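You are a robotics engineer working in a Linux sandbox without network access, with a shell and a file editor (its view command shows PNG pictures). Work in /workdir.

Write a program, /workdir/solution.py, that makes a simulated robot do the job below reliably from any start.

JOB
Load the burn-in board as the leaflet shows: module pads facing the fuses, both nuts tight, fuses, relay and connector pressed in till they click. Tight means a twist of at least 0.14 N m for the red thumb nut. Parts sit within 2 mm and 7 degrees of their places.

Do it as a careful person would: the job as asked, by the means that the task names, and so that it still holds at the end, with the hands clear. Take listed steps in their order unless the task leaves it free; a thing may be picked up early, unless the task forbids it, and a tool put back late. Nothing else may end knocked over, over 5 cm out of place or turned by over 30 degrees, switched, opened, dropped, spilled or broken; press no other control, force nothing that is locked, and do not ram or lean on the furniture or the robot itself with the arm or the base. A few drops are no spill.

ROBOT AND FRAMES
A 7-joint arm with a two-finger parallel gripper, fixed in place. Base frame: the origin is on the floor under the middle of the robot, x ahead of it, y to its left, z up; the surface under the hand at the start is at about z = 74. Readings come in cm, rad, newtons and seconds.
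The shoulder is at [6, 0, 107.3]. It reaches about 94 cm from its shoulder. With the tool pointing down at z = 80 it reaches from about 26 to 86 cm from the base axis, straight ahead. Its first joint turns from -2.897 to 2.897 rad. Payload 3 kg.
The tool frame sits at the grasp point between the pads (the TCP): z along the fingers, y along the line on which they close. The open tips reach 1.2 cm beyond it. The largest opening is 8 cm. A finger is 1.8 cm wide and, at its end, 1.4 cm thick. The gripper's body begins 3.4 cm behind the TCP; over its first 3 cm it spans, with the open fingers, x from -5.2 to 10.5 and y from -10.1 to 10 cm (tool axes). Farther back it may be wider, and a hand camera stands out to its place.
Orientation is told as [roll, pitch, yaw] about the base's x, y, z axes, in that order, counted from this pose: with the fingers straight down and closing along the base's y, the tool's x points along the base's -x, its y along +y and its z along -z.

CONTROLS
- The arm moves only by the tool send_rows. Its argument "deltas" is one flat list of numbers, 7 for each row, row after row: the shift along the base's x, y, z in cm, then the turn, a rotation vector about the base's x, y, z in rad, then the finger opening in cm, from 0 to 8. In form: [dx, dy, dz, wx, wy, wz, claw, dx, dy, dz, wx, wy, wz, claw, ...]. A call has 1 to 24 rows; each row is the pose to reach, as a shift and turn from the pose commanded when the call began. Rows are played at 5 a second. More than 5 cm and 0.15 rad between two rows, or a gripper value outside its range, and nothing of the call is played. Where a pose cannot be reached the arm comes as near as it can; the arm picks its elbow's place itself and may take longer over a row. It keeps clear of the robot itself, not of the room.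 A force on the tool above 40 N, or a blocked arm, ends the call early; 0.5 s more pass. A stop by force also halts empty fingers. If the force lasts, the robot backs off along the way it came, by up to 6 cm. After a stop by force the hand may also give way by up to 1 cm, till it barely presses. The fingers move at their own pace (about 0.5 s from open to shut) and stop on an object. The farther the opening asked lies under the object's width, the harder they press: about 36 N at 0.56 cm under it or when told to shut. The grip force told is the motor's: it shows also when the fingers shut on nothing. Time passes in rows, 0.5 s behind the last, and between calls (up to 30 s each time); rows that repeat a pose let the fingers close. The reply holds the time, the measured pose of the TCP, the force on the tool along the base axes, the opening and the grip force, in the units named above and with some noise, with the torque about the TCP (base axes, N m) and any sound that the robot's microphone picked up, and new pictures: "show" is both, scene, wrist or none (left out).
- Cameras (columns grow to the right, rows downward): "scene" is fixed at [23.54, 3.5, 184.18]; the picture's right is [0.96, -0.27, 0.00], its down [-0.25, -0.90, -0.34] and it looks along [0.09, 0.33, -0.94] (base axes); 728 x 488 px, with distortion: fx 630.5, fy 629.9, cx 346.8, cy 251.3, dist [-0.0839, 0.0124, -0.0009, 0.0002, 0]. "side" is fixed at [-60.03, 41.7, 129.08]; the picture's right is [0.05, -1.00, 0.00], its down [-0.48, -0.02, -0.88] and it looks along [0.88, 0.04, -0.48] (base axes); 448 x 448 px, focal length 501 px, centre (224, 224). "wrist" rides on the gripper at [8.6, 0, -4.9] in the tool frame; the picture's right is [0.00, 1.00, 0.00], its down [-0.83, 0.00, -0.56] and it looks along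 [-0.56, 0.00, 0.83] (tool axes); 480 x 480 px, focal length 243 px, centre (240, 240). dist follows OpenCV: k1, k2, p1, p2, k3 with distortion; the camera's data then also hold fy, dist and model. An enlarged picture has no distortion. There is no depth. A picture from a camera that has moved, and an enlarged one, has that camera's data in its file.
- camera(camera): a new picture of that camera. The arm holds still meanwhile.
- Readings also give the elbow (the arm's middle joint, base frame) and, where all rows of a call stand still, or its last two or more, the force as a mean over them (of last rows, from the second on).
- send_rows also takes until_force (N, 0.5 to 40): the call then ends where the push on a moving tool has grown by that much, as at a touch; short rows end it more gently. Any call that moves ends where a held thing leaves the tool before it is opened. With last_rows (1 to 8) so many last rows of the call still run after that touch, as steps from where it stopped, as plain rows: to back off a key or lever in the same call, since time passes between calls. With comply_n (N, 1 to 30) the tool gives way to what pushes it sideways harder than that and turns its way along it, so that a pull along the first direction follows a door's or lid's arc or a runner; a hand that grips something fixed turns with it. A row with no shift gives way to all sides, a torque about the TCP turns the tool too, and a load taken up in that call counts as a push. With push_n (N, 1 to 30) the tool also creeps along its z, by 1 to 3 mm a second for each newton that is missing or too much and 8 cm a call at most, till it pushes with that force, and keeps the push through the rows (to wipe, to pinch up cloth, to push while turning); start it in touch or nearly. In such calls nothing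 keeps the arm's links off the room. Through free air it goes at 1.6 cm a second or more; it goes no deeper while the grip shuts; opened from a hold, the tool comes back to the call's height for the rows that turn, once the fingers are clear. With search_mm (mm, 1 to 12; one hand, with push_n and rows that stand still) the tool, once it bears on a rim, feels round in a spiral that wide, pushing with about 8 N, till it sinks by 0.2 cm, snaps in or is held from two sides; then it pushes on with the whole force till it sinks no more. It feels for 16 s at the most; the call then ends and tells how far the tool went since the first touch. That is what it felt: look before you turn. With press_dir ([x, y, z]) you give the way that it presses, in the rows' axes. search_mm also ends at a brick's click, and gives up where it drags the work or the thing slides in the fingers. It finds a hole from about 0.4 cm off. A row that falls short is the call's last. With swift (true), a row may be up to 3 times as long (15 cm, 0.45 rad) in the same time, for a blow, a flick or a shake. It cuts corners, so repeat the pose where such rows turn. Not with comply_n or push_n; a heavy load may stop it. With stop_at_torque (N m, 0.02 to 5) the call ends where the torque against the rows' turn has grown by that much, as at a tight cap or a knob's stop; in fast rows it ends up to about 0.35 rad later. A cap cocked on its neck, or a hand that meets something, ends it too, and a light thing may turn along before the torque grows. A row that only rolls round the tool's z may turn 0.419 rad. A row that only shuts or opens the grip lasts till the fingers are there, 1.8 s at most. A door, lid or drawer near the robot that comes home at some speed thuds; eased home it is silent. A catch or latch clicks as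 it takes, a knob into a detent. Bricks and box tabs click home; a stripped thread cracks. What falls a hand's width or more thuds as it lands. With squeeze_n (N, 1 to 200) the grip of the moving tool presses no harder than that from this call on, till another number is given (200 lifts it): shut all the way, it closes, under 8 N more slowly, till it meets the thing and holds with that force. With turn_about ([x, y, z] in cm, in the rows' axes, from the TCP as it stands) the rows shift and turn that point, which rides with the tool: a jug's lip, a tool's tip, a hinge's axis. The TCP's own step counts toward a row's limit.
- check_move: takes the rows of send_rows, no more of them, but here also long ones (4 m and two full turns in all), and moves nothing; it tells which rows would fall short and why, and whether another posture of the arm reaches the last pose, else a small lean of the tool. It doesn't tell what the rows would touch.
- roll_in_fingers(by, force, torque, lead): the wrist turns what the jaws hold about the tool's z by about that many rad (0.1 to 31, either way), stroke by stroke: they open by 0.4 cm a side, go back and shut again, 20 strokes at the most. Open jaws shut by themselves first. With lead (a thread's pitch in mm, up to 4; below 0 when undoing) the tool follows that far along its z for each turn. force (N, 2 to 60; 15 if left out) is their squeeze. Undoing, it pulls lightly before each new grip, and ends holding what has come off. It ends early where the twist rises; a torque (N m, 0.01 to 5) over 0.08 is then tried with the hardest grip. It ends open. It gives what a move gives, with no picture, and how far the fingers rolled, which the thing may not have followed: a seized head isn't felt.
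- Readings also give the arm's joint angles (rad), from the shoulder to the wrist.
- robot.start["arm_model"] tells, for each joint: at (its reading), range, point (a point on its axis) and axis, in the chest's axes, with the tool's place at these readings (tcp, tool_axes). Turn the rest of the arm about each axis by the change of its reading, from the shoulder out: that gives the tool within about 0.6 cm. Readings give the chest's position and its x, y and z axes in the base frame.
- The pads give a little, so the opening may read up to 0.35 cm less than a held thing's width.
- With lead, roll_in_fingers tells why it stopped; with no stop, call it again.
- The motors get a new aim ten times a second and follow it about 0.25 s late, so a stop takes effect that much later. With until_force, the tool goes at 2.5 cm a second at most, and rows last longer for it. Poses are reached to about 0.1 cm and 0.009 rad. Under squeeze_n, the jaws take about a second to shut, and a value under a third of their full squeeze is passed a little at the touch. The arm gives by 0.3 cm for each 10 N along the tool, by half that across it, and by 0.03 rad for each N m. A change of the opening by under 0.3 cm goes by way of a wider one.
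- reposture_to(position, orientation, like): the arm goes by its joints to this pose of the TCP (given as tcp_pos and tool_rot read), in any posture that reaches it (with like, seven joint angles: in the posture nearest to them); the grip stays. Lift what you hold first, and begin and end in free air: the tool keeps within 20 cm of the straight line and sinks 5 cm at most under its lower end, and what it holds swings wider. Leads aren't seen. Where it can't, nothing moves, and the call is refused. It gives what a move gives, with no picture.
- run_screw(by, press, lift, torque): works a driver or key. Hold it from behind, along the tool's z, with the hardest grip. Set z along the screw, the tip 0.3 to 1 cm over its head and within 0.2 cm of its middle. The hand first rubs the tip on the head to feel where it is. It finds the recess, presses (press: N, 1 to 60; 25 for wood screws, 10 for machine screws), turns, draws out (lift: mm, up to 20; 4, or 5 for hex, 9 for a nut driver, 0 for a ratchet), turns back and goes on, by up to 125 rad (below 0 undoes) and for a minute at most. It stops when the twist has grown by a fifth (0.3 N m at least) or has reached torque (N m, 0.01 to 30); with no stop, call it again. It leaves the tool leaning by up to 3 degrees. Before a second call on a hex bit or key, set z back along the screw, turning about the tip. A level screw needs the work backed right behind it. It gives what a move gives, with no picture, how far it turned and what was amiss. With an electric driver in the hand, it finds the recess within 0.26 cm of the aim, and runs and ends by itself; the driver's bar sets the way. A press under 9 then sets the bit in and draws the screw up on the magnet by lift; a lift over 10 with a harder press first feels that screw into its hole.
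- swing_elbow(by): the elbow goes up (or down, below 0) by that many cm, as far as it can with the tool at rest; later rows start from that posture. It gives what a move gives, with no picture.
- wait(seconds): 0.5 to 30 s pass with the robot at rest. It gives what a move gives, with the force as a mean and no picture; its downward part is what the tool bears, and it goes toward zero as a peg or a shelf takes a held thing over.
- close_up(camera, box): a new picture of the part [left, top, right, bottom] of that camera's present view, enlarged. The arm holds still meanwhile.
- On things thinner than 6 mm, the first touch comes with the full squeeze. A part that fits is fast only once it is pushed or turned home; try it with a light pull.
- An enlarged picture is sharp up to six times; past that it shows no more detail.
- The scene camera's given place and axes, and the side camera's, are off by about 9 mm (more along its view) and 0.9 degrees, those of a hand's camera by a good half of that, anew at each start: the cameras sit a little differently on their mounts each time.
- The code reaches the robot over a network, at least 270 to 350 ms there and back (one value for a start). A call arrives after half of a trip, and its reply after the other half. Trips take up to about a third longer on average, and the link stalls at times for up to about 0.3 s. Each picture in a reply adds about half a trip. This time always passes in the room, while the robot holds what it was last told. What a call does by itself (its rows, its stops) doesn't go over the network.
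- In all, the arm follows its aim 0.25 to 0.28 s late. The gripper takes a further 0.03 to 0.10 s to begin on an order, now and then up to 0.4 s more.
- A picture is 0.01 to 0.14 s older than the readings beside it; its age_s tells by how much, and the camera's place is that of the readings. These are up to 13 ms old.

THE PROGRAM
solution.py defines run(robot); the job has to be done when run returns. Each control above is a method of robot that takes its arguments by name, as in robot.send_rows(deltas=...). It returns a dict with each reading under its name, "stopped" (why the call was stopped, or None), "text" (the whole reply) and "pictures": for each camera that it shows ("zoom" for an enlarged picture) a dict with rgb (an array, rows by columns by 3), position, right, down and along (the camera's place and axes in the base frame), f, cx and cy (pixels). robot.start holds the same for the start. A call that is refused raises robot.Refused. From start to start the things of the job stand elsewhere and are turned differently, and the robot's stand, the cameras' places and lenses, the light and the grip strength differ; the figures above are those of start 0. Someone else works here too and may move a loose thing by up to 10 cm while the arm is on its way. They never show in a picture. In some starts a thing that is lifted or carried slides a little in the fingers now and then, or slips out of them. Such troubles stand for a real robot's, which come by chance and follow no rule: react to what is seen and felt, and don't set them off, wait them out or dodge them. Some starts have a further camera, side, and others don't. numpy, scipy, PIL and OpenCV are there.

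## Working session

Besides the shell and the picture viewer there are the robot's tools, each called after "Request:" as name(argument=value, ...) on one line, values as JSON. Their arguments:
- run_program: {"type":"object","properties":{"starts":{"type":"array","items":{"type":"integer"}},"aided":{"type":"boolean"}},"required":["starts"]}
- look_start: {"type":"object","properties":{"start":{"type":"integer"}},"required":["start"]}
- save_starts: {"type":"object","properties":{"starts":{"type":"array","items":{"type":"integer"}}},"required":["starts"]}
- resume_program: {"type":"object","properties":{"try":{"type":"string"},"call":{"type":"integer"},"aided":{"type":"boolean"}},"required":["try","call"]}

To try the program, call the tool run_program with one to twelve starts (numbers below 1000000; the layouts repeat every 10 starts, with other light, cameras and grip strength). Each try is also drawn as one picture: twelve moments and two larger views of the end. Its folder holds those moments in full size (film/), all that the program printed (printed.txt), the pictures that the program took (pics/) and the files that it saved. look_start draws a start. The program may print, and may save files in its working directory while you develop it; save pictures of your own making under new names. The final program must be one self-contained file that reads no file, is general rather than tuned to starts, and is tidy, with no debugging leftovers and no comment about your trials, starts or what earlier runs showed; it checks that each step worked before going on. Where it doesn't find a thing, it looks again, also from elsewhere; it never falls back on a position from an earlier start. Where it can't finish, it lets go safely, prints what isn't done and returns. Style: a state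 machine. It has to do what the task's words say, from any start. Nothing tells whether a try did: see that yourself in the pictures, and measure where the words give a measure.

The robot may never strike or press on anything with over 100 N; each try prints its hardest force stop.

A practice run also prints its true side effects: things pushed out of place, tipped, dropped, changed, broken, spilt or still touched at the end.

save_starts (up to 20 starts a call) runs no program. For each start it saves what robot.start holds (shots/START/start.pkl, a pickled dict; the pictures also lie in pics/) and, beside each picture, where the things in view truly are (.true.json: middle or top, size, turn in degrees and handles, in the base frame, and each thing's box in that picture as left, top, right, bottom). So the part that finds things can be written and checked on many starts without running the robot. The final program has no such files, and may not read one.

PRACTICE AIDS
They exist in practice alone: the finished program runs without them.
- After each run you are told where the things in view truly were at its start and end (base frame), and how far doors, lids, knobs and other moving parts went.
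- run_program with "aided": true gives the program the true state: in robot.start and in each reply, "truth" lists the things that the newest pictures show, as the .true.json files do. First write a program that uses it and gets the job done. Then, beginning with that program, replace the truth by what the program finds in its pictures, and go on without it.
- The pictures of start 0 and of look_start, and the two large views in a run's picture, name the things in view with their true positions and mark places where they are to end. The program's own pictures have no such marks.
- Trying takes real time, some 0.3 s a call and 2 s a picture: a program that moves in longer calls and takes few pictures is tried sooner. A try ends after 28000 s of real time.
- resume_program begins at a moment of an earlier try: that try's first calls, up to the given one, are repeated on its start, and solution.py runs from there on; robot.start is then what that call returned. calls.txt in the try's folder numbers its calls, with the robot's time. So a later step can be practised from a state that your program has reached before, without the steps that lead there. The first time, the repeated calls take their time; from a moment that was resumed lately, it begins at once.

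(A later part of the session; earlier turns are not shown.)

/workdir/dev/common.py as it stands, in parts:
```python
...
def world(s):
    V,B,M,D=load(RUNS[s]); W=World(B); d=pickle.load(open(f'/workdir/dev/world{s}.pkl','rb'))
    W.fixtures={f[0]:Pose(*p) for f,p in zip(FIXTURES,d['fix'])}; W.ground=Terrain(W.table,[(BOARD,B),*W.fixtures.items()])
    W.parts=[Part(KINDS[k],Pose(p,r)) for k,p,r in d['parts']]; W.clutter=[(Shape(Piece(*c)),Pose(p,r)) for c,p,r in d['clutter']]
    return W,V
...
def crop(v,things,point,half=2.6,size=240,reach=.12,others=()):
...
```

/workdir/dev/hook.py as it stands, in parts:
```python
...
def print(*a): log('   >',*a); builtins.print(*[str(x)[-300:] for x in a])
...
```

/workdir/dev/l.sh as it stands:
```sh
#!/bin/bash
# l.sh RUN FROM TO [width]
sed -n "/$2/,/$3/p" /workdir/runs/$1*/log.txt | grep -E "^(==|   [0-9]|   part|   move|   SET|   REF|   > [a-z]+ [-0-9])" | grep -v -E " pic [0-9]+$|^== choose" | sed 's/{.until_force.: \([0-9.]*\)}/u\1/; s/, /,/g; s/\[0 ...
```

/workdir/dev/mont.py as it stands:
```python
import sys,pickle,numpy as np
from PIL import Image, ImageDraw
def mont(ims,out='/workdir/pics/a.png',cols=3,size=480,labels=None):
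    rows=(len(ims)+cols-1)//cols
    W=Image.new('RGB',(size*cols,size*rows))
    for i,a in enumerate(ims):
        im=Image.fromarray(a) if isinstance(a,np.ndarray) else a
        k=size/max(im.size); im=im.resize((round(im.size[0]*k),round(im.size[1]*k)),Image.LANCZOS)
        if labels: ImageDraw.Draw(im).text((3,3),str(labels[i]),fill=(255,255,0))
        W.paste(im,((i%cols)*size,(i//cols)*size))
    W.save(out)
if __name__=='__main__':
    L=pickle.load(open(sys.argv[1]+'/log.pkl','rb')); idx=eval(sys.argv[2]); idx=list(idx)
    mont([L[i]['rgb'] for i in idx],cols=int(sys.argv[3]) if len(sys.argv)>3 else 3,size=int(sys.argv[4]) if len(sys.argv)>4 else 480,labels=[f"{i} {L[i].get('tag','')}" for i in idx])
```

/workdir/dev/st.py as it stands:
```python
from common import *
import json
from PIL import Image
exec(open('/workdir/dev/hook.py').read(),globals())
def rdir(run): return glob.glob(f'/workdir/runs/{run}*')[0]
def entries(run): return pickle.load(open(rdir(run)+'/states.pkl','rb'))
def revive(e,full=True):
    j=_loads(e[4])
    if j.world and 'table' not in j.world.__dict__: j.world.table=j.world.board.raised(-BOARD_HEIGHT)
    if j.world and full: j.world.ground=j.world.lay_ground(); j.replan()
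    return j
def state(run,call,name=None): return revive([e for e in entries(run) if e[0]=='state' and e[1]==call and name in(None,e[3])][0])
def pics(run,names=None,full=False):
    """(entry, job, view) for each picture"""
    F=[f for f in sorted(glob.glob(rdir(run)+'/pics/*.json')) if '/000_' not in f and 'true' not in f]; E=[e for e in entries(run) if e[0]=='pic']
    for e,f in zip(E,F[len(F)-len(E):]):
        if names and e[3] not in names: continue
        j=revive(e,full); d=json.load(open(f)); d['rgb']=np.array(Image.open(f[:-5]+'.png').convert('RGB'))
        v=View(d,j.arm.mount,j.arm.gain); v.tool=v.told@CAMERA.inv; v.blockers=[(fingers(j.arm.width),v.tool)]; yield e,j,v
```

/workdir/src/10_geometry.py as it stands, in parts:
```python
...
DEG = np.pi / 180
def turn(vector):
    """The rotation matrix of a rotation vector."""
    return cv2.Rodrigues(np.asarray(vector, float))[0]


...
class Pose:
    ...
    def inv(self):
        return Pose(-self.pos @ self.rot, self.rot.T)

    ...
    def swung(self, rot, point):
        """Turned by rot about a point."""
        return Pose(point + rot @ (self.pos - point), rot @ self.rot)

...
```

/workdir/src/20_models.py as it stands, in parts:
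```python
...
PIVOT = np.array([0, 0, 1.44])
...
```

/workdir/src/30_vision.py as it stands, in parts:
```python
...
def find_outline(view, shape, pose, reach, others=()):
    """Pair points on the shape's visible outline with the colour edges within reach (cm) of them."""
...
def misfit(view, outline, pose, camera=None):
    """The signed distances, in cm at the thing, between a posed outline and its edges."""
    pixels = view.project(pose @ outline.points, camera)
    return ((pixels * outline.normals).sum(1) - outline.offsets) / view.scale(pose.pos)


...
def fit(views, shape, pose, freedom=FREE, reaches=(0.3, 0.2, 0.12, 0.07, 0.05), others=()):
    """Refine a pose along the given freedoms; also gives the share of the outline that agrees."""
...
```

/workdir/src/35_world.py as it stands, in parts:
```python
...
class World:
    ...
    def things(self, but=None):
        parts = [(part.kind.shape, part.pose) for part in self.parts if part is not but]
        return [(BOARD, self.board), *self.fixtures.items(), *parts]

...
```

```bash
cd /workdir; cat dev/common.py; grep -n "" runs/020*/calls.txt | tail -3 | cut -c1-200; ls runs/020*/film
```

```text
import sys,pickle,glob,numpy as np,cv2
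sys.path.insert(0,'/workdir/dev')
from mont import mont
for _f in sorted(glob.glob('/workdir/src/*.py')): exec(compile(open(_f).read(),_f,'exec'),globals())
np.set_printoptions(precision=3,suppress=True,linewidth=160)
def draw(view,things,reach=None,col=(255,0,255)):
    im=np.clip(view.rgb,0,255).astype('u1').copy()
    for shape,pose in things:
        o=find_outline(view,shape,pose,reach or 0.05)
        for p,w in zip(view.project(pose@o.points),o.weights): cv2.circle(im,tuple(int(round(a*8)) for a in p),6,col if w>0.2 else (0,255,255),-1,cv2.LINE_AA,3)
    return im
def pfit(views_poses,make,params,free,reaches=(0.3,0.2,0.1,0.07,0.05,0.05),freedom=LEVEL):
    """views_poses: list of [views,pose]; fits named params and poses"""
    params=dict(params); nf=len(freedom)
    for reach in reaches:
        shape=make(**params)
        O=[[find_outline(v,shape,p,reach) for v in vs] for vs,p in views_poses]
        w=np.concatenate([o.weights for os in O for o in os])
        def res(x):
            s=make(**{**params,**{k:params[k]+x[i] for i,k in enumerate(free)}}); out=[]
            for j,((vs,p),os) in enumerate(zip(views_poses,O)):
                q=p.nudged(x[len(free)+nf*j:len(free)+nf*j+nf]@freedom)
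                out+=[misfit(v,o._replace(points=s.on_edges(o.edges,o.fractions)),q) for v,o in zip(vs,os)]
            return np.concatenate(out)
        x=solve(res,len(free)+nf*len(views_poses),w,reach/3); r=res(x)
        for i,k in enumerate(free): params[k]+=x[i]
        for j,vp in enumerate(views_poses): vp[1]=vp[1].nudged(x[len(free)+nf*j:len(free)+nf*j+nf]@freedom)
    print({k:round(float(params[k]),3) for k in free},'med',np.median(abs(r[w>.2])).round(4),'share',np.mean((abs(r)<.035)&(w>.2)).round(2),[(p.pos,round(heading(p.rot[:,0])/DEG,2)) for _,p in views_poses][:3])
    return params
import inspect
def defaults(f): return {k:v.default for k,v in inspect.signature(f).parameters.items()}

def load(run):
    D=pickle.load(open(glob.glob(f'/workdir/runs/{run}*/log.pkl')[0],'rb')); V=[]
    mount=Pose(*D['mount'])
    import json
    J=[json.load(open(f)) for f in sorted(glob.glob(f'/workdir/runs/{run}*/pics/*.json')) if '/000_' not in f]
    for c,j in zip(D['L'],J):
        if len(J)==len(D['L']): c['told']=(j['position'],Rotation.from_matrix(np.array([j['right'],j['down'],j['along']]).T).as_matrix())
        R=c['told'][1]; v=View(dict(rgb=c['rgb'],right=R[:,0],down=R[:,1],along=R[:,2],position=c['told'][0],f=c['f'],cx=c['c'][0]+.5,cy=c['c'][1]+.5),mount)
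        v.tag=c['tag']; v.tool=Pose(*c['tool']); v.width=c['width']; v.blockers=[(fingers(c['width']),v.tool)]; V.append(v)
    B=Pose(*D['board'])
    if run in RUNS.values():
        import os
        f=f'/workdir/dev/cal_{run}.pkl'
        if not os.path.exists(f):
            m,b=calibrate([v for v in V if v.tag=='cal'],B); pickle.dump((m.pos,m.rot,b.pos,b.rot),open(f,'wb'))
        a=pickle.load(open(f,'rb')); mount=Pose(*a[:2]); B=Pose(*a[2:])
        for v in V: v.pose=v.told@mount
        pl=Plan(V[0],B@(0,-1,-1.42),20,3); q=B.inv@pl.points; m=pl.seen&(np.abs(q[...,1]+1)>11)&(np.abs(q[...,1]+1)<17)&(np.abs(q[...,0])<14)
        g=TABLE_COLOUR/np.median(V[0].sample(V[0].project(pl.points))[m],0)
        for v in V: v.rgb=(v.rgb*g).astype('f4')
    return V,B,mount,D
RUNS={s:('009' if s in(2,3) else '010')+f'_start{s}' for s in range(10)}
def true_board(B):
    yaw=round(heading(B.rot[:,0])/(np.pi/4))*np.pi/4; R=turn(EZ*yaw); p=R@np.round(R.T@B.pos); return flat_pose(p[0],p[1],75.42,yaw)

def world(s):
    V,B,M,D=load(RUNS[s]); W=World(B); d=pickle.load(open(f'/workdir/dev/world{s}.pkl','rb'))
    W.fixtures={f[0]:Pose(*p) for f,p in zip(FIXTURES,d['fix'])}; W.ground=Terrain(W.table,[(BOARD,B),*W.fixtures.items()])
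    W.parts=[Part(KINDS[k],Pose(p,r)) for k,p,r in d['parts']]; W.clutter=[(Shape(Piece(*c)),Pose(p,r)) for c,p,r in d['clutter']]
    return W,V
def truth(s):
    import json
    T={}
    for f in glob.glob(f'/workdir/shots/{s}/pics/*true.json')+glob.glob(f'/workdir/shots/{s+10}/pics/*true.json'):
        for t in json.load(open(f))['things']: T[tuple(t['centre'])]=t
    return list(T.values())
def crop(v,things,point,half=2.6,size=240,reach=.12,others=()):
    u=v.project(point); h=half*v.scale(point); k=size/(2*h)
    im=np.clip(cv2.warpAffine(v.rgb,np.array([[k,0,size/2-k*u[0]],[0,k,size/2-k*u[1]]]),(size,size),flags=cv2.INTER_CUBIC),0,255).astype('u1')
    for sh,p in things:
        o=find_outline(v,sh,p,reach,others)
        if not o.expected: continue
        for q,w,r in zip((v.project(p@o.points)-u)*k+size/2,o.weights,misfit(v,o,p)): cv2.circle(im,tuple(int(round(a*8)) for a in q),9,(255,0,255) if w>.2 and abs(r)<max(.035,1.2/v.scale(point)) else (0,255,255),-1,cv2.LINE_AA,3)
    return im
809:809 1594.7 s camera
810:810 1595.2 s close_up
811:811 1597.8 s send_rows
00_0s.png
01_34s.png
02_111s.png
03_162s.png
04_234s.png
05_335s.png
06_523s.png
07_723s.png
08_919s.png
09_1123s.png
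10_1391s.png
11_1598s.png
```

```bash
cd /workdir/dev; cat > v1.py <<'E'
from st import *
ims=[]
for e,j,v in pics('020',['carry','verify']):
    if e[1]>560:
        p=j.part
        pt=(v.tool@j.held)@p.kind.shape.middle if j.held is not None else p.middle
        im=crop(v,[],pt,half=3.0,size=300); cv2.putText(im,f'{e[1]} {e[3]}',(3,14),0,.5,(255,255,0)); ims.append(im)
while len(ims)%4: ims.append(ims[0]*0)
cv2.imwrite('/workdir/pics/a.png',np.vstack([np.hstack(ims[i:i+4]) for i in range(0,len(ims),4)])[...,::-1])
E
python3 v1.py
```

```text
(no output)
```

View /workdir/pics/a.png

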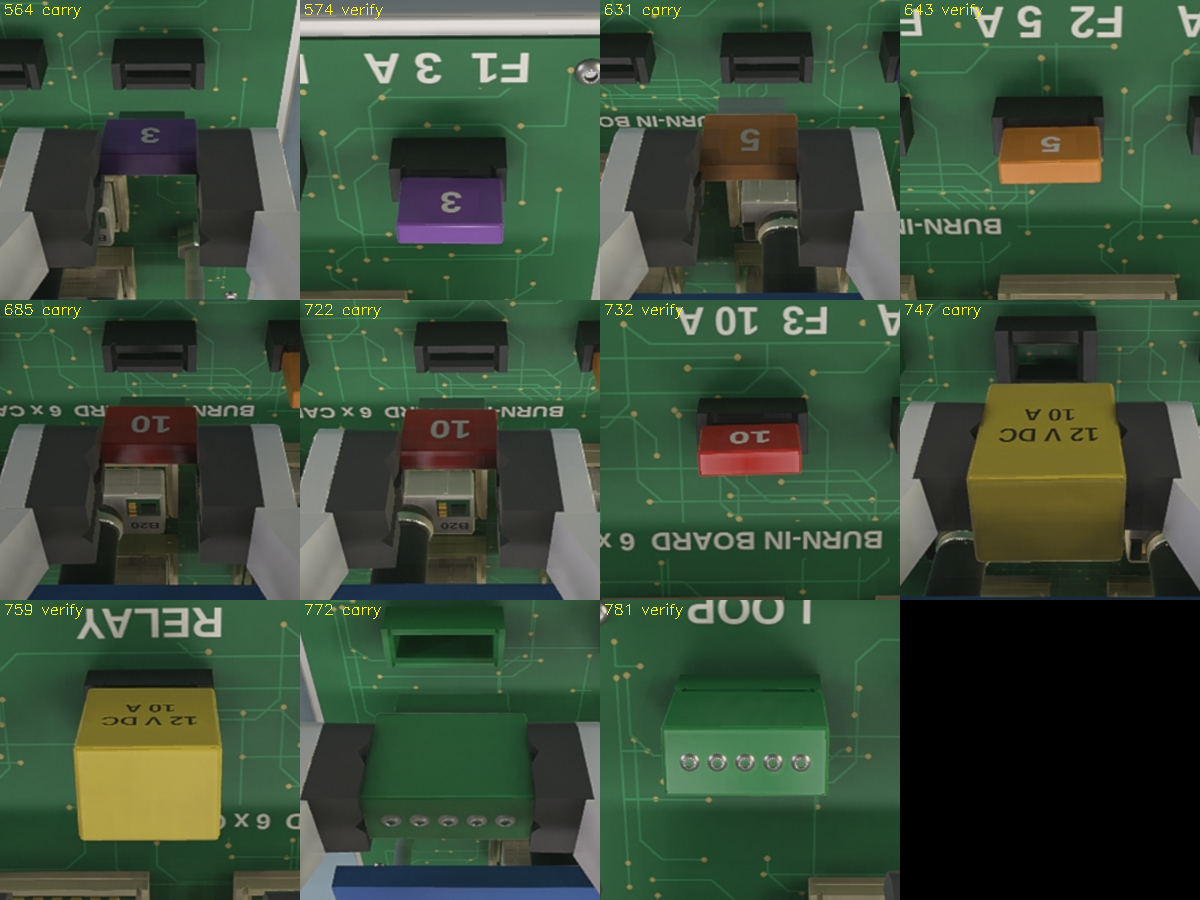

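```bash
cd /workdir; grep -n "search_mm" runs/020*/log.txt | cut -c1-420; grep -n -A3 "roll_in_fingers" runs/020*/log.txt | cut -c1-520
```

```text
193:   140 t265 r4 [0.0, 0.0, 0.0] {'push_n': 8, 'search_mm': 4, 'press_dir': [0, 0, -1]} -> err [0.08, -0.13, -0.0] F [-0.1, -1.0, 7.4] w 3.26 stopped in row 4: it sank and bears again, or is held from two sides {'the tool went since the first touch': [-0.26, -0.04, -0.33]}
467:   324 t575 r4 [0.0, 0.0, 0.0] {'push_n': 8, 'search_mm': 4, 'press_dir': [0, 0, -1]} -> err [-0.0, 0.02, 0.56] F [0.8, 1.4, 5.4] w 2.09 stopped in row 4: it sank and bears again, or is held from two sides {'the tool went since the first touch': [0.05, 0.02, -0.53]}
988:   637 t1270 r4 [0.0, 0.0, 0.0] {'push_n': 8, 'search_mm': 4, 'press_dir': [0, 0, -1]} -> err [-0.08, 0.05, 0.09] F [0.3, 0.1, 7.2] w 1.8 stopped in row 4: it sank and bears again, or is held from two sides {'the tool went since the first touch': [-0.06, 0.03, -0.3], 'heard': 'snap'}
1138:   726 t1444 r4 [0.0, 0.0, 0.0] {'push_n': 8, 'search_mm': 4, 'press_dir': [0, 0, -1]} -> err [0.12, 0.16, 0.02] F [-0.5, -0.2, 7.1] w 1.79 stopped in row 4: it sank and bears again, or is held from two sides {'the tool went since the first touch': [0.17, -0.15, -0.46], 'heard': 'snap'}
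1202:   753 t1491 r4 [0.0, 0.0, 0.0] {'push_n': 8, 'search_mm': 4, 'press_dir': [0, 0, -1]} -> err [-0.05, -0.05, 0.31] F [0.7, -0.9, 7.2] w 2.57 stopped in row 4: it sank and bears again, or is held from two sides {'the tool went since the first touch': [0.01, 0.08, -0.25]}
1262:   775 t1535 r4 [0.0, 0.0, 0.0] {'push_n': 8, 'search_mm': 4, 'press_dir': [0, 0, -1]} -> err [-0.04, 0.34, 0.04] F [-1.4, 1.7, 7.3] w 2.93 stopped in row 4: it sank and bears again, or is held from two sides {'the tool went since the first touch': [0.39, 0.17, -0.6]}
631:   442 t835 roll_in_fingers {'by': 12, 'lead': 1.0, 'torque': 0.06} -> [10.74, 2.82, 5.64] F [-0.0, -0.1, -0.0] w 3.31 Tz 0.0 q7 -1.408 the twist at the wrist rose to the torque asked for {'fingers rolled': 0.0, 'strokes': 2}
632-   > clock: 835.2
633-tcp_pos: [55.53, 7.19, 81.1]
634-tool_rot: [0.0, -0.004, 1.503]
--
659:   450 t864 roll_in_fingers {'by': 12, 'lead': 1.0, 'torque': 0.2} -> [-10.75, 2.87, 5.52] F [-0.1, -0.1, -0.3] w 3.38 Tz -0.01 q7 -0.48 the twist at the wrist rose to the torque asked for {'fingers rolled': 1.728, 'strokes': 3}
660-   > clock: 864.1
661-tcp_pos: [55.58, 28.67, 80.98]
662-tool_rot: [0.0, -0.002, 1.028]
--
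729:   488 t971 roll_in_fingers {'by': 12, 'lead': 1.0, 'torque': 0.2} -> [10.83, 2.7, 5.75] F [-0.2, -0.1, -0.1] w 3.35 Tz 0.0 q7 0.908  {'fingers rolled': 12.008, 'strokes': 5}
730-   > clock: 970.8
731-tcp_pos: [55.33, 7.18, 81.21]
732-tool_rot: [-0.002, 0.002, -0.943]
--
779:   513 t1066 roll_in_fingers {'by': 12, 'lead': 1.0, 'torque': 0.2} -> [10.95, 2.76, 5.83] F [-0.2, -0.0, -0.2] w 3.37 Tz 0.04 q7 -0.241 the twist at the wrist rose to the torque asked for {'fingers rolled': 10.594, 'strokes': 7}
780-   > clock: 1066.5
781-tcp_pos: [55.29, 6.98, 81.29]
782-tool_rot: [-0.005, 0.002, 0.365]
```

View /workdir/runs/020_start26/film.png

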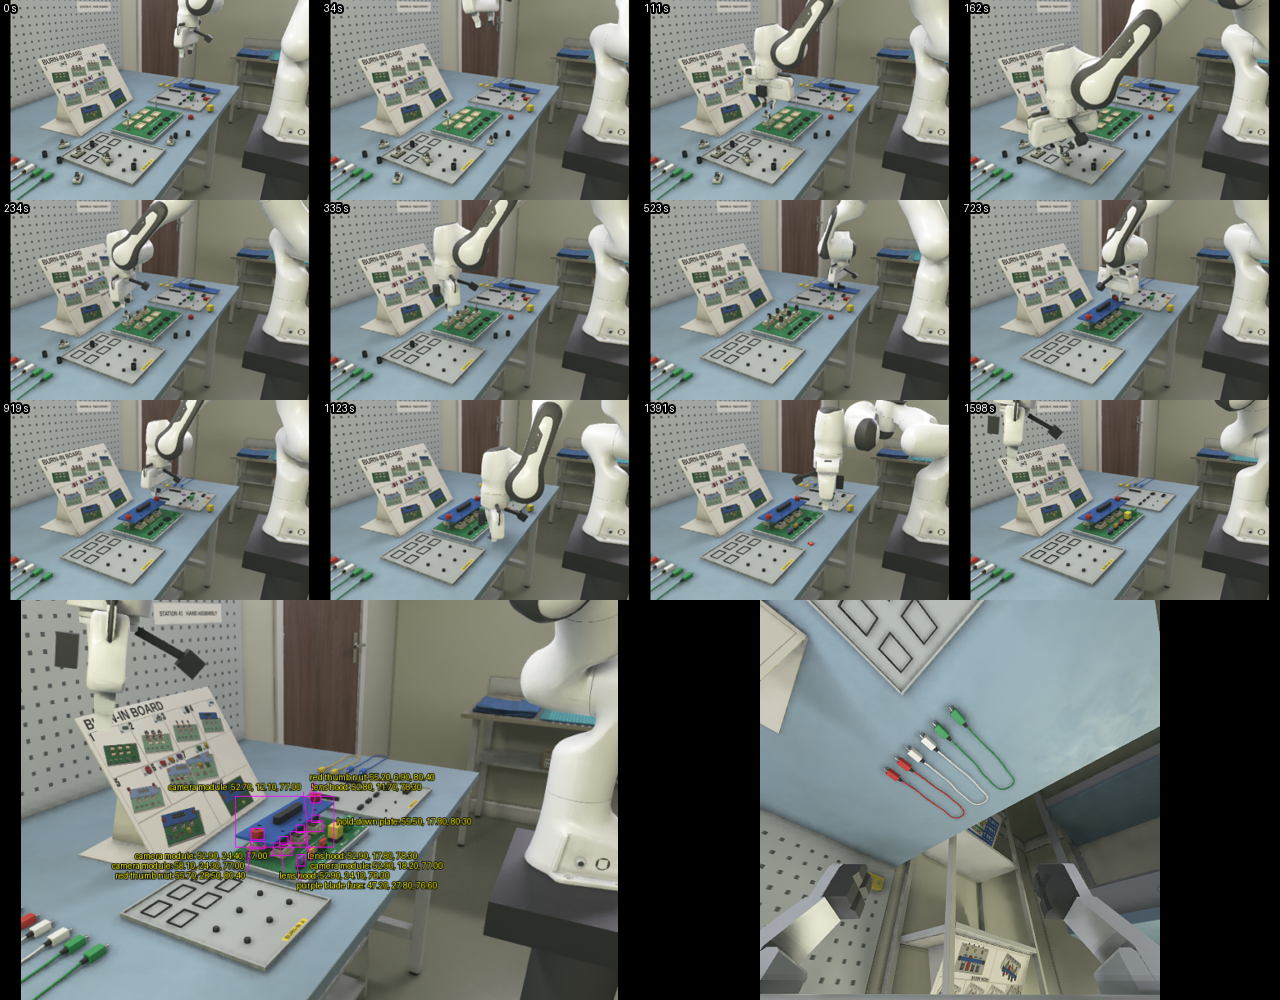

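```bash
cd /workdir; for r in 016 018 019 020; do awk '/^== /{st=$2; nm=$4" "$5} /^   part/{ if(st=="carry"||st=="lay_down") print st, nm, $0}' runs/$r*/log.txt | sed 's/part \[[^]]*\]//; s/board.*//; s/  */ /g'; done | awk '{print}' | cut -c1-110
```

```text
carry module 1 tilt 0.5 share 0.7 [-0.12 -0.02 0. ] [ 0. -0.01 -0. ] 
carry module 2 tilt 0.3 share 0.59 [-0.02 -0.03 0. ] [0. 0.003 0. ] 
carry module 3 tilt 0.5 share 0.61 [-0.08 -0.01 -0. ] [ 0. 0.009 -0. ] 
carry module 4 tilt 0.8 share 0.62 [ 0. -0.03 0. ] [-0. 0.013 -0. ] 
carry module 5 tilt 0.1 share 0.72 [-0.07 -0.01 0.31] [-0. -0.002 0. ] 
carry module 6 tilt 0.1 share 0.67 [-0.05 -0.01 -0. ] [0. 0.001 0. ] 
carry hood 1 tilt 1.1 share 0.86 [-0.08 -0.02 0. ] [ 0. -0.021 0. ] 
carry hood 2 tilt 0.2 share 0.83 [-0.01 -0.03 -0. ] [-0. 0.003 0. ] 
carry hood 3 tilt 1.7 share 0.69 [-0.06 -0.02 0. ] [-0. -0.024 -0. ] 
carry hood 4 tilt 0.8 share 0.94 [-0.06 -0.02 0. ] [-0. -0.015 0. ] 
carry hood 5 tilt 0.5 share 0.97 [-0.02 -0.02 0. ] [ 0. -0.009 0. ] 
carry hood 6 tilt 0.4 share 0.84 [-0.03 -0.02 0. ] [-0. -0.007 -0. ] 
carry plate tilt 0.2 share 0.69 [-0. -0.02 -0. ] [-0. 0.001 0.001] 
carry nut 1 tilt 3.8 share 0.97 [-0.01 -0.02 0. ] [-0. -0.062 0. ] 
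lay_down nut 2 tilt 0.2 share 0.81 [-0.07 -0.02 0.01] [ 0. -0.094 -0. ] 
carry nut 2 tilt 5.4 share 0.9 [-0.06 -0.01 0. ] [-0. -0.097 0. ] 
carry nut 2 tilt 4.9 share 0.91 [-0.03 -0.02 0. ] [-0. -0.082 -0. ] 
carry module 1 tilt 0.7 share 0.55 [-0.03 -0.04 0. ] [-0. 0.009 -0. ] 
carry module 2 tilt 1.0 share 0.72 [-0.05 -0.02 0.31] [-0. 0.012 0. ] 
carry module 3 tilt 0.1 share 0.58 [-0.06 -0.04 -0. ] [ 0. -0.002 -0. ] 
carry module 4 tilt 1.0 share 0.66 [ 0.1 -0.03 0. ] [-0. 0.018 -0. ] 
carry module 5 tilt 0.9 share 0.75 [ 0.07 -0.03 0. ] [-0. 0.012 0. ] 
carry module 6 tilt 2.4 share 0.75 [ 0.08 -0.04 0. ] [-0. 0.044 0. ] 
carry hood 1 tilt 3.1 share 0.95 [ 0.05 -0.03 0.01] [ 0. -0.053 -0. ] 
carry hood 2 tilt 3.3 share 1.0 [-0. -0.04 0. ] [0. 0.058 0. ] 
carry hood 3 tilt 2.6 share 1.0 [-0.03 -0.03 0. ] [-0. 0.043 0. ] 
carry hood 4 tilt 1.5 share 1.0 [-0.03 -0.03 0. ] [-0. 0.03 0. ] 
carry hood 5 tilt 3.4 share 0.92 [ 0.01 -0.03 0. ] [-0. 0.06 -0. ] 
carry hood 6 tilt 0.0 share 0.5 0.06 0.020 
carry module 1 tilt 1.2 share 0.65 [0.01 0.04 0. ] [ 0. -0.019 -0. ] 
carry module 2 tilt 1.3 share 0.67 [0.04 0.04 0. ] [-0. -0.024 -0. ] 
carry module 3 tilt 0.4 share 0.66 [-0.08 0.02 -0. ] [-0. 0.003 0. ] 
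carry module 4 tilt 0.6 share 0.71 [0.05 0.04 0. ] [-0. 0.006 0. ] 
carry module 5 tilt 0.4 share 0.67 [-0.01 0.03 0. ] [ 0. 0.005 -0. ] 
carry module 6 tilt 0.7 share 0.7 [-0.01 0.03 0. ] [-0. 0.011 0. ] 
carry hood 1 tilt 0.1 share 0.97 [ 0.01 0.03 -0. ] [ 0. 0. -0.] 
carry hood 2 tilt 0.3 share 0.69 [ 0.03 0.03 -0. ] [ 0. 0. -0.] 
carry hood 3 tilt 0.1 share 0.81 [-0.06 0.03 0. ] [0. 0. 0.] 
carry hood 4 tilt 0.0 share 0.68 [ 0.01 0.03 -0. ] [ 0. 0. -0.] 
carry hood 5 tilt 0.3 share 0.58 [-0.08 0.02 -0. ] [-0. -0. -0.] 
carry plate w872 tilt 0.1 share 0.65 [0.01 0.06 0. ] [ 0. -0.002 -0.002] 
carry nut 1 tilt 0.1 share 0.97 [ 0.01 0.03 -0. ] [ 0. 0. -0.] 
carry nut 2 tilt 0.1 share 1.0 [-0.01 0.04 0. ] [-0. -0. -0.] 
carry module 1 tilt 0.1 share 0.66 [ 0.03 0.01 -0. ] [ 0. -0. -0.] 
carry module 2 tilt 0.1 share 0.69 [ 0.03 0.02 -0. ] [-0. 0.002 0. ] 
carry module 3 tilt 0.4 share 0.68 [0. 0.01 0. ] [-0. 0.006 -0. ] 
carry module 4 tilt 0.7 share 0.65 [0.03 0.01 0. ] [ 0. -0.012 0. ] 
carry module 5 tilt 0.5 share 0.72 [-0.01 0.01 -0. ] [0. 0.008 0. ] 
carry module 6 tilt 0.1 share 0.71 [-0.02 0.01 0. ] [ 0. -0.001 0. ] 
carry hood 1 tilt 0.3 share 0.79 [-0.04 0.01 -0.11] [ 0. -0.004 -0. ] 
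carry hood 2 tilt 0.2 share 1.0 [ 0.01 0.02 -0. ] [-0. -0. 0.] 
carry hood 3 tilt 1.1 share 0.97 [-0.04 0.01 -0.12] [-0. -0.02 0. ] 
carry hood 4 tilt 0.2 share 0.94 [0.03 0. 0. ] [-0. -0. 0.] 
carry hood 5 tilt 0.1 share 0.97 [ 0.05 0.01 -0. ] [-0. -0. 0.] 
carry hood 6 tilt 0.3 share 0.51 [ 0.03 0.02 -0. ] [-0. -0. -0.] 
carry plate w766 tilt 0.5 share 0.56 [ 0.04 0.08 -0. ] [-0. -0.004 0. ] 
carry nut 1 tilt 0.1 share 0.95 [-0.04 0.01 0. ] [ 0. 0. -0.] 
carry nut 2 tilt 0.0 share 0.99 [ 0.02 0.01 -0. ] [-0. -0. 0.] 
lay_down purple fuse tilt 90.0 share 0.49 [ 0.78 -0.05 -0.54] [-0. 0.569 -0. ] 
carry purple fuse tilt 8.8 share 0.72 [-0.43 -0.06 0.86] [ 0. 0.151 -0. ] 
lay_down orange fuse tilt 136.3 share 0.6 [ 0.89 0.17 -0.76] [ 0. -1.637 -0. ] 
carry orange fuse tilt 5.4 share 0.99 [ 0.15 -0. 0.29] [ 0. -0.098 -0. ] 
lay_down red fuse tilt 90.1 share 0.78 [ 0.1 0.02 -0.27] [-0. 0.11 -0. ] 
carry red fuse tilt 37.4 share 0.61 [ 2.52 0.44 -1.4 ] [ 0. -0.651 -0. ] 
carry red fuse tilt 16.0 share 0.9 [0.26 0.01 0.36] [-0. -0.279 -0. ] 
carry relay w2243 tilt 1.7 share 0.88 [ 0.02 0.02 -0.01] [ 0. 0.03 -0. ] 
carry connector w2350 tilt 17.9 share 0.83 [-0.25 0.04 -0.03] [-0. -0.314 -0. ] 
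```

```bash
cd /workdir/dev; cat > v2.py <<'E'
from st import *
ims=[]
for e,j,v in pics('020',['carry']):
    if e[1] in(564,631,685,722):
        p=j.part; P=v.tool@j.held; ax=v.tool.rot.T
        print(e[1],'held pivot',(j.held@PIVOT).round(2),'tip',j.held.pos.round(2))
        row=[]
        for t in(-25,-12,0,12,25):
            S=P.swung(turn(ax[1]*t*DEG),P@PIVOT)
            q,sh=fit([v],p.kind.shape,S,np.c_[ax,np.zeros((3,3))],(.5,.3,.2,.1,.06),j.world.things(but=p))
            o=find_outline(v,p.kind.shape,q,.06,j.world.things(but=p)); r=misfit(v,o,q)
            print('  ',t,'pivot',(v.tool.inv@q@PIVOT).round(2),'tip',(v.tool.inv@q).pos.round(2),round(sh,2),np.sqrt(np.average(r**2,weights=o.weights+1e-9)).round(4))
            if t in(-12,0,12): row.append(crop(v,[(p.kind.shape,q)],P@p.kind.shape.middle,half=1.5,size=300,reach=.06))
        im=crop(v,[],P@p.kind.shape.middle,half=1.5,size=300); im=np.clip((im/255.)**.7*300,0,255).astype('u1')
        ims.append(np.hstack([im]+row))
cv2.imwrite('/workdir/pics/a.png',np.vstack(ims)[...,::-1])
E
python3 v2.py
```

```text
564 held pivot [-0.38  0.02  0.92] tip [-0.38  0.02  2.36]
   -25 pivot [-0.84 -0.12  1.67] tip [-1.45 -0.12  2.98] 0.5 0.04
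   -12 pivot [-1.88  0.06  2.42] tip [-2.18  0.06  3.83] 0.42 0.0679
   0 pivot [-0.09 -0.01  0.64] tip [-0.09 -0.01  2.08] 0.33 0.0237
   12 pivot [-1.06 -0.07  1.9 ] tip [-0.76 -0.07  3.31] 0.71 0.022
   25 pivot [-1.56 -0.14  2.2 ] tip [-0.96 -0.14  3.51] 0.4 0.0572
631 held pivot [-0.36  0.02  0.9 ] tip [-0.36  0.02  2.34]
   -25 pivot [1.39 0.24 0.12] tip [0.78 0.24 1.43] 0.37 0.0403
   -12 pivot [0.23 0.02 0.93] tip [-0.07  0.02  2.34] 0.75 0.0324
   0 pivot [-0.64 -0.05  1.52] tip [-0.64 -0.05  2.96] 0.88 0.0259
   12 pivot [-0.96 -0.06  1.73] tip [-0.66 -0.06  3.14] 0.64 0.0537
   25 pivot [-0.74  0.    1.55] tip [-0.13  0.    2.85] 0.66 0.0356
685 held pivot [-0.46  0.01  0.89] tip [-0.46  0.01  2.33]
   -25 pivot [ 1.44  0.27 -0.27] tip [0.83 0.27 1.04] 0.21 0.0377
   -12 pivot [0.91 0.2  0.1 ] tip [0.61 0.2  1.51] 0.35 0.0361
   0 pivot [-0.3   0.26  0.85] tip [-0.3   0.26  2.29] 0.34 0.0383
   12 pivot [-1.08  0.29  1.3 ] tip [-0.78  0.29  2.71] 0.42 0.0187
   25 pivot [-1.44 -0.38  1.49] tip [-0.83 -0.38  2.8 ] 0.47 0.0383
722 held pivot [-0.37  0.01  0.94] tip [-0.37  0.01  2.38]
   -25 pivot [ 0.12 -0.33  0.6 ] tip [-0.49 -0.33  1.91] 0.21 0.054
   -12 pivot [ 1.74  0.14 -0.56] tip [1.44 0.14 0.85] 0.22 0.0486
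   0 pivot [0.99 0.21 0.07] tip [0.99 0.21 1.51] 0.39 0.0384
   12 pivot [0.05 0.11 0.7 ] tip [0.35 0.11 2.11] 0.46 0.0285
   25 pivot [-0.38 -0.03  0.93] tip [ 0.23 -0.03  2.24] 0.34 0.0415
```

View /workdir/pics/a.png

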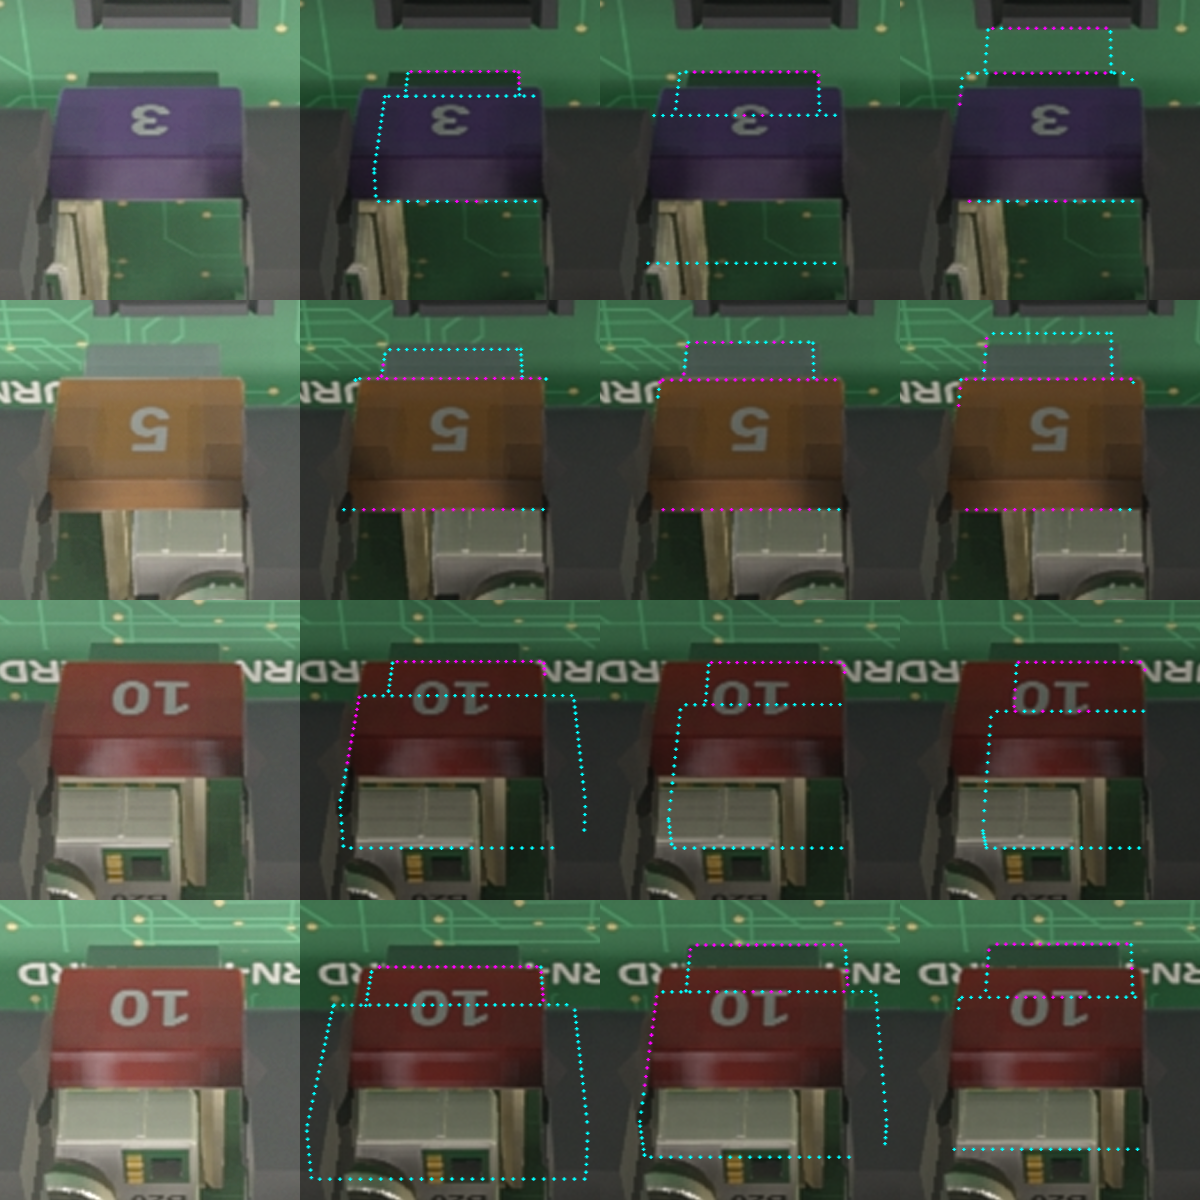

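```bash
cd /workdir; dev/l.sh 020 "== carry @[0-9]* nut 2" "== inspect @[0-9]* purple" 150 | grep -v "r1[0-9] \[0.0\|^ t[0-9]* r1[0-9]  *yaw" | cut -c1-150 | head -120
```

```text
== carry @358 nut 2 w1095
 t661 r5 [-1.32,15.2,7.93] [10.65,2.66,9.98] F [0.0,0.2,0.6] w 2.1 
 t662 r2 [z-1.5] [10.66,2.78,8.45] F [-0.4,0.5,-0.5] w 2.1 
 part [10.62,2.81,7.75] tilt 0.0 share 0.99 [ 0.02 0.01 -0. ] [-0. -0. 0.] board 0.77 [ 0.03 -0.19]
== insert @361 nut 2 w1100
 t664 r3 [0.17,-0.02,-1.29] u5 err [0.01,-0.04,1.55] F [-0.2,0.0,0.4] w 2.1 
 t667 r9 [z-1.75] u5 err [0.01,-0.03,0.63] F [0.5,-0.9,0.2] w 2.1 TOUCH 
== start_nut @363 nut 2 w1108
 t668 r1 [10.79,2.82,6.26] F [0.2,-0.1,0.1] w 2.98 
 t669 r1 [-0.01,0.05,0.07] [10.8,2.83,6.26] F [0.2,0.8,-0.4] w 2.98 
 > gap 0.644 0.8452380952380952
== reach_nut @366 running nut 2 down w1113
== run_down @366 running nut 2 down w1113
 t673 r9 yaw 3.2 [10.82,2.92,6.31] F [-0.6,0.6,0.4] w 2.98 Tz -0.03 q7 -3.004 
 t677 r14 [-0.02,-0.09,-0.01] yaw -4.9 SAT [10.98,2.73,6.24] F [2.2,-1.4,-1.0] w 2.09 Tz -0.02 q7 1.302 
 t684 r14 [-0.01,-0.02,-0.12] yaw -4.9 SAT [10.84,2.75,6.26] F [3.7,-1.3,1.3] w 2.06 Tz 0.0 q7 1.456 
 t708 r14 [-0.01,0.05,-0.08] yaw -4.9 SAT [10.78,2.77,5.92] F [-0.2,-4.2,0.3] w 2.07 Tz -0.02 q7 1.478 
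 t715 r14 [-0.05,0.03,-0.05] yaw -4.9 SAT [10.91,2.72,5.93] F [1.2,-5.9,3.7] w 2.1 Tz 0.04 q7 1.485 
 t723 r14 [-0.03,0.03,-0.09] yaw -4.9 SAT [10.81,2.78,5.73] F [1.5,-3.6,0.5] w 2.11 Tz 0.02 q7 1.475 
 t725 r6 yaw 1.9 [10.79,2.83,5.84] F [0.8,-1.0,0.2] w 3.02 Tz 0.0 q7 -0.155 
 > gap 0.095 0.9090909090909091
 t728 r9 yaw 3.2 [10.73,3.05,5.89] F [-0.4,0.1,-0.1] w 3.02 Tz 0.02 q7 -3.007 
 t733 r4 yaw -1.2 [10.84,2.86,5.75] F [0.1,-0.6,0.6] w 3.0 Tz 0.01 q7 -0.152 
 > gap 0.095 0.5502958579881657
 t737 r9 yaw 3.2 [10.86,3.06,5.86] F [-0.4,-0.8,-0.3] w 3.0 Tz -0.01 q7 -2.997 
 t738 r12 [-0.05,-0.18,-0.07] yaw -4.1 SAT [10.84,2.81,5.78] F [-0.9,-0.9,1.8] w 2.06 Tz 0.14 q7 -2.913 the torque grew by the amount asked 
 t741 r9 yaw -3.2 [10.79,2.8,5.83] F [-1.3,-1.0,-0.8] w 2.98 Tz 0.01 q7 -0.113 
 > gap 0.19 0.5058139534883721
 SETBACK the nut does not run down
== recover @390 running nut 2 down w1244
 t743 r1 [10.79,3.0,5.88] F [0.3,0.1,0.0] w 3.67 
 t746 r6 [z4.0] u10 [10.77,2.95,9.71] F [-0.4,-0.3,-0.1] w 3.67 
== survey @392 running nut 2 down w1246
 t748 r8 [-10.8,-8.54,26.65] [0.09,-5.49,36.39] F [0.1,-0.6,0.3] w 7.93 
 t752 r7 [-21.42,5.63,-7.35] yaw 0.4 [-21.4,-0.47,29.03] F [-0.7,0.8,-0.7] w 7.93 
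 t758 r14 [55.97,0.04,0.01] [34.17,-0.32,29.21] F [0.2,-0.0,0.1] w 7.93 
== reach_nut @407 running nut 2 down w1271
 t771 r9 [-23.61,3.14,-20.7] yaw -0.4 [10.93,2.99,8.6] F [-0.3,0.1,-0.6] w 3.0 Tz 0.0 q7 -0.04 
 > gap 0.086 0.9754601226993865
 t773 r2 [-0.1,-0.3,-1.16] [10.89,2.93,7.37] F [0.7,0.0,0.3] w 3.0 Tz 0.01 q7 -0.054 
 t774 r1 [-0.07,-0.09,-0.04] [10.7,2.82,7.26] F [1.0,-0.4,-1.4] w 3.0 Tz 0.0 q7 -0.052 
 t775 r1 [0.06,-0.01,0.03] [10.86,2.79,7.39] F [-0.6,-0.4,0.5] w 3.0 Tz 0.0 q7 -0.054 
 t776 r3 [z-1.28] u4 [10.87,2.66,5.96] F [1.5,-0.1,0.2] w 3.0 Tz 0.0 q7 -0.096 
 t778 r2 [z-0.2] u3 [10.8,2.68,5.72] F [-1.1,-0.1,0.4] w 3.0 Tz -0.01 q7 -0.098 
== run_down @414 running nut 2 down w1281
 t785 r9 yaw -3.1 [10.87,2.76,5.79] F [0.0,-1.0,0.6] w 2.98 Tz 0.02 q7 -0.058 
 > gap 0.094 0.7869822485207101
 SETBACK the nut does not run down
== recover @418 running nut 2 down w1290
 t787 r1 [10.88,2.79,5.81] F [-0.0,0.2,0.0] w 3.7 
 t790 r6 [z4.0] u10 [10.79,2.72,9.88] F [-0.0,0.7,-1.1] w 3.7 
== survey @420 running nut 2 down w1292
 t792 r8 [-10.81,-8.36,26.64] [-0.03,-5.6,36.45] F [0.8,-0.7,-0.7] w 7.98 
 t797 r9 [-34.42,5.42,-7.37] yaw -0.4 [-34.26,0.19,28.99] F [-0.9,0.1,0.1] w 7.98 
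 t804 r14 [55.93,-0.16,0.02] [21.25,-0.54,29.13] F [-0.4,0.0,0.5] w 7.98 
== reach_nut @435 running nut 2 down w1318
 t818 r9 [-10.65,3.21,-20.77] yaw 0.4 [10.95,2.74,8.38] F [-0.7,-0.4,-0.9] w 3.02 Tz 0.0 q7 -0.049 
 > gap -0.012 0.910958904109589
 t820 r2 [-0.03,-0.17,-1.13] [10.78,2.72,7.16] F [-0.8,-0.7,0.3] w 3.02 Tz -0.01 q7 -0.063 
 t821 r3 [z-1.15] u4 [10.78,2.72,5.97] F [-0.4,-0.0,0.4] w 3.02 Tz -0.03 q7 -0.08 
 t822 r2 [z-0.31] u3 [10.79,2.72,5.72] F [-0.1,-1.1,-0.2] w 3.02 Tz -0.02 q7 -0.084 
== run_down @440 running nut 2 down w1327
== tighten @440 running nut 2 down w1327
 t824 r5 yaw 1.5 [10.7,2.78,5.65] F [-0.2,-0.4,-0.5] w 3.02 Tz 0.01 q7 -1.436 
 t835 roll_in_fingers {'by': 12,'lead': 1.0,'torque': 0.06} [10.74,2.82,5.64] F [-0.0,-0.1,-0.0] w 3.31 Tz 0.0 q7 -1.408 the twist at the wrist rose t
 t837 r3 [z3.5] [10.71,2.81,9.1] F [-0.2,0.6,-0.3] w 3.02 Tz -0.03 q7 -1.395 
== reach_nut @443 tightening nut 1 w1348
 t840 r14 [-21.54,-0.02,-0.91] yaw -1.5 [-10.88,2.8,8.08] F [0.8,-0.6,-0.5] w 3.02 Tz 0.02 q7 0.412 
 > gap 0.039 0.9526627218934911
 t842 r1 [0.03,-0.05,-0.93] [-10.84,2.75,7.21] F [0.6,-0.8,0.1] w 3.02 Tz 0.0 q7 0.407 
 t844 r3 [z-1.15] u4 [-10.86,2.75,6.26] F [0.0,-0.2,-0.1] w 3.02 Tz 0.03 q7 0.386 
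 t845 r3 [z-0.55] u3 [-10.82,2.76,5.66] F [0.5,-0.5,-0.3] w 3.02 Tz 0.0 q7 0.382 
== run_down @448 tightening nut 1 w1354
== tighten @448 tightening nut 1 w1354
 t847 r6 yaw 2.0 [-10.78,2.91,5.67] F [0.7,-0.6,-0.2] w 3.02 Tz 0.02 q7 -1.346 
 t864 roll_in_fingers {'by': 12,'lead': 1.0,'torque': 0.2} [-10.75,2.87,5.52] F [-0.1,-0.1,-0.3] w 3.38 Tz -0.01 q7 -0.48 the twist at the wrist rose 
 t866 r3 [z3.5] [-10.96,3.0,9.1] F [0.4,0.1,0.6] w 2.99 Tz 0.02 q7 -0.48 
== reach_nut @451 tightening nut 2 w1393
 t869 r11 [21.55,-0.07,-0.81] yaw -1.0 [10.85,2.68,8.24] F [0.5,0.1,0.2] w 2.99 Tz -0.01 q7 0.058 
 > gap 0.138 0.7514792899408284
 t871 r1 [-0.03,-0.03,-0.86] [10.79,2.74,7.38] F [-0.5,1.1,-0.3] w 2.99 Tz 0.01 q7 0.049 
 t872 r3 [z-1.22] u4 [10.8,2.78,6.07] F [0.0,-0.5,-0.1] w 2.99 Tz 0.03 q7 0.038 
 t873 r2 [z-0.26] u3 [10.79,2.77,5.87] F [-0.7,-0.0,-0.3] w 2.99 Tz -0.01 q7 0.037 
== run_down @456 tightening nut 2 w1398
 > gap 0.093 0.6352941176470588
 t886 r12 [-0.07,-0.04,0.02] yaw -4.0 SAT [10.78,2.93,5.81] F [1.0,0.1,0.0] w 2.14 Tz 0.09 q7 -2.957 the torque grew by the amount asked 
 > gap 0.143 0.5235294117647059
 SETBACK the nut does not run down
== recover @464 tightening nut 2 w1416
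 t891 r1 [10.8,2.93,5.77] F [-0.2,-0.0,-0.2] w 3.72 
 t894 r6 [z4.0] u10 [10.76,2.92,9.78] F [0.7,-0.6,0.0] w 3.72 
== survey @466 tightening nut 2 w1418
 t896 r8 [-10.82,-8.56,26.62] [-0.12,-5.4,36.5] F [-0.0,0.7,-0.4] w 7.98 
 t900 r8 [-27.93,5.94,1.62] [-28.31,0.08,38.21] F [0.3,-0.4,-0.9] w 7.98 
 t906 r14 [56.09,0.01,-0.04] [28.28,-0.05,37.84] F [0.1,-0.2,0.7] w 7.98 
== reach_nut @481 tightening nut 2 w1442
 t918 r9 [-17.3,2.74,-29.63] [10.83,2.91,8.46] F [0.1,0.1,-0.7] w 2.98 Tz -0.02 q7 0.054 
 > gap 0.004 0.9172413793103448
 t920 r2 [0.01,-0.17,-1.17] [10.82,2.75,7.25] F [-0.3,0.5,-0.1] w 2.98 Tz 0.03 q7 0.045 
 t922 r3 [z-1.22] u4 [10.73,2.88,5.99] F [-0.0,0.4,0.3] w 2.98 Tz 0.04 q7 0.035 
 t923 r2 [z-0.31] u3 [10.78,2.79,5.69] F [0.3,0.0,-0.1] w 2.98 Tz -0.03 q7 0.031 
== run_down @486 tightening nut 2 w1451
== tighten @486 tightening nut 2 w1451
 t925 r5 yaw 1.6 [10.74,2.79,5.7] F [-0.4,-0.1,-0.4] w 2.98 Tz -0.01 q7 -1.407 
 t971 roll_in_fingers {'by': 12,'lead': 1.0,'torque': 0.2} [10.83,2.7,5.75] F [-0.2,-0.1,-0.1] w 3.35 Tz 0.0 q7 0.908 {'fingers rolled': 12.008,'strok
 t972 r3 [z3.5] [10.74,2.81,9.25] F [0.4,0.4,-0.1] w 3.08 Tz -0.01 q7 0.956 
 SETBACK the nut is not tight yet
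== recover @489 tightening nut 2 w1536
 t973 r1 [10.75,2.81,9.25] F [-0.1,0.1,-0.0] w 3.76 
 t976 r6 [z4.0] u10 [10.75,2.77,13.25] F [-0.5,-0.0,0.7] w 3.76 
== survey @491 tightening nut 2 w1538
 t979 r10 [-10.83,-8.26,23.18] yaw 0.9 [-0.09,-5.72,36.51] F [0.1,0.0,-0.1] w 7.99 
 t983 r7 [-21.34,5.32,-7.39] yaw 0.4 [-21.59,-0.38,28.79] F [-0.1,-0.3,0.4] w 7.99 
 t990 r14 [56.03,0.01,0.08] [34.49,-0.28,29.15] F [-0.9,-0.5,0.1] w 7.99 
== reach_nut @506 tightening nut 2 w1565
 t1004 r11 [-23.71,3.13,-20.87] yaw -0.4 [10.75,2.9,8.46] F [-0.2,-0.0,-0.2] w 2.98 Tz -0.05 q7 -0.014 
 > gap -0.001 0.9246575342465754
 t1006 r2 [-0.03,-0.21,-1.07] [10.78,2.81,7.22] F [0.1,0.2,-0.6] w 2.98 Tz -0.02 q7 -0.03 
 t1007 r3 [z-1.2] u4 [10.71,2.9,5.95] F [-1.0,-0.1,0.0] w 2.98 Tz -0.02 q7 -0.045 
 t1008 r2 [z-0.28] u3 [10.8,2.8,5.6] F [0.3,0.9,-1.0] w 2.98 Tz 0.01 q7 -0.052 
```

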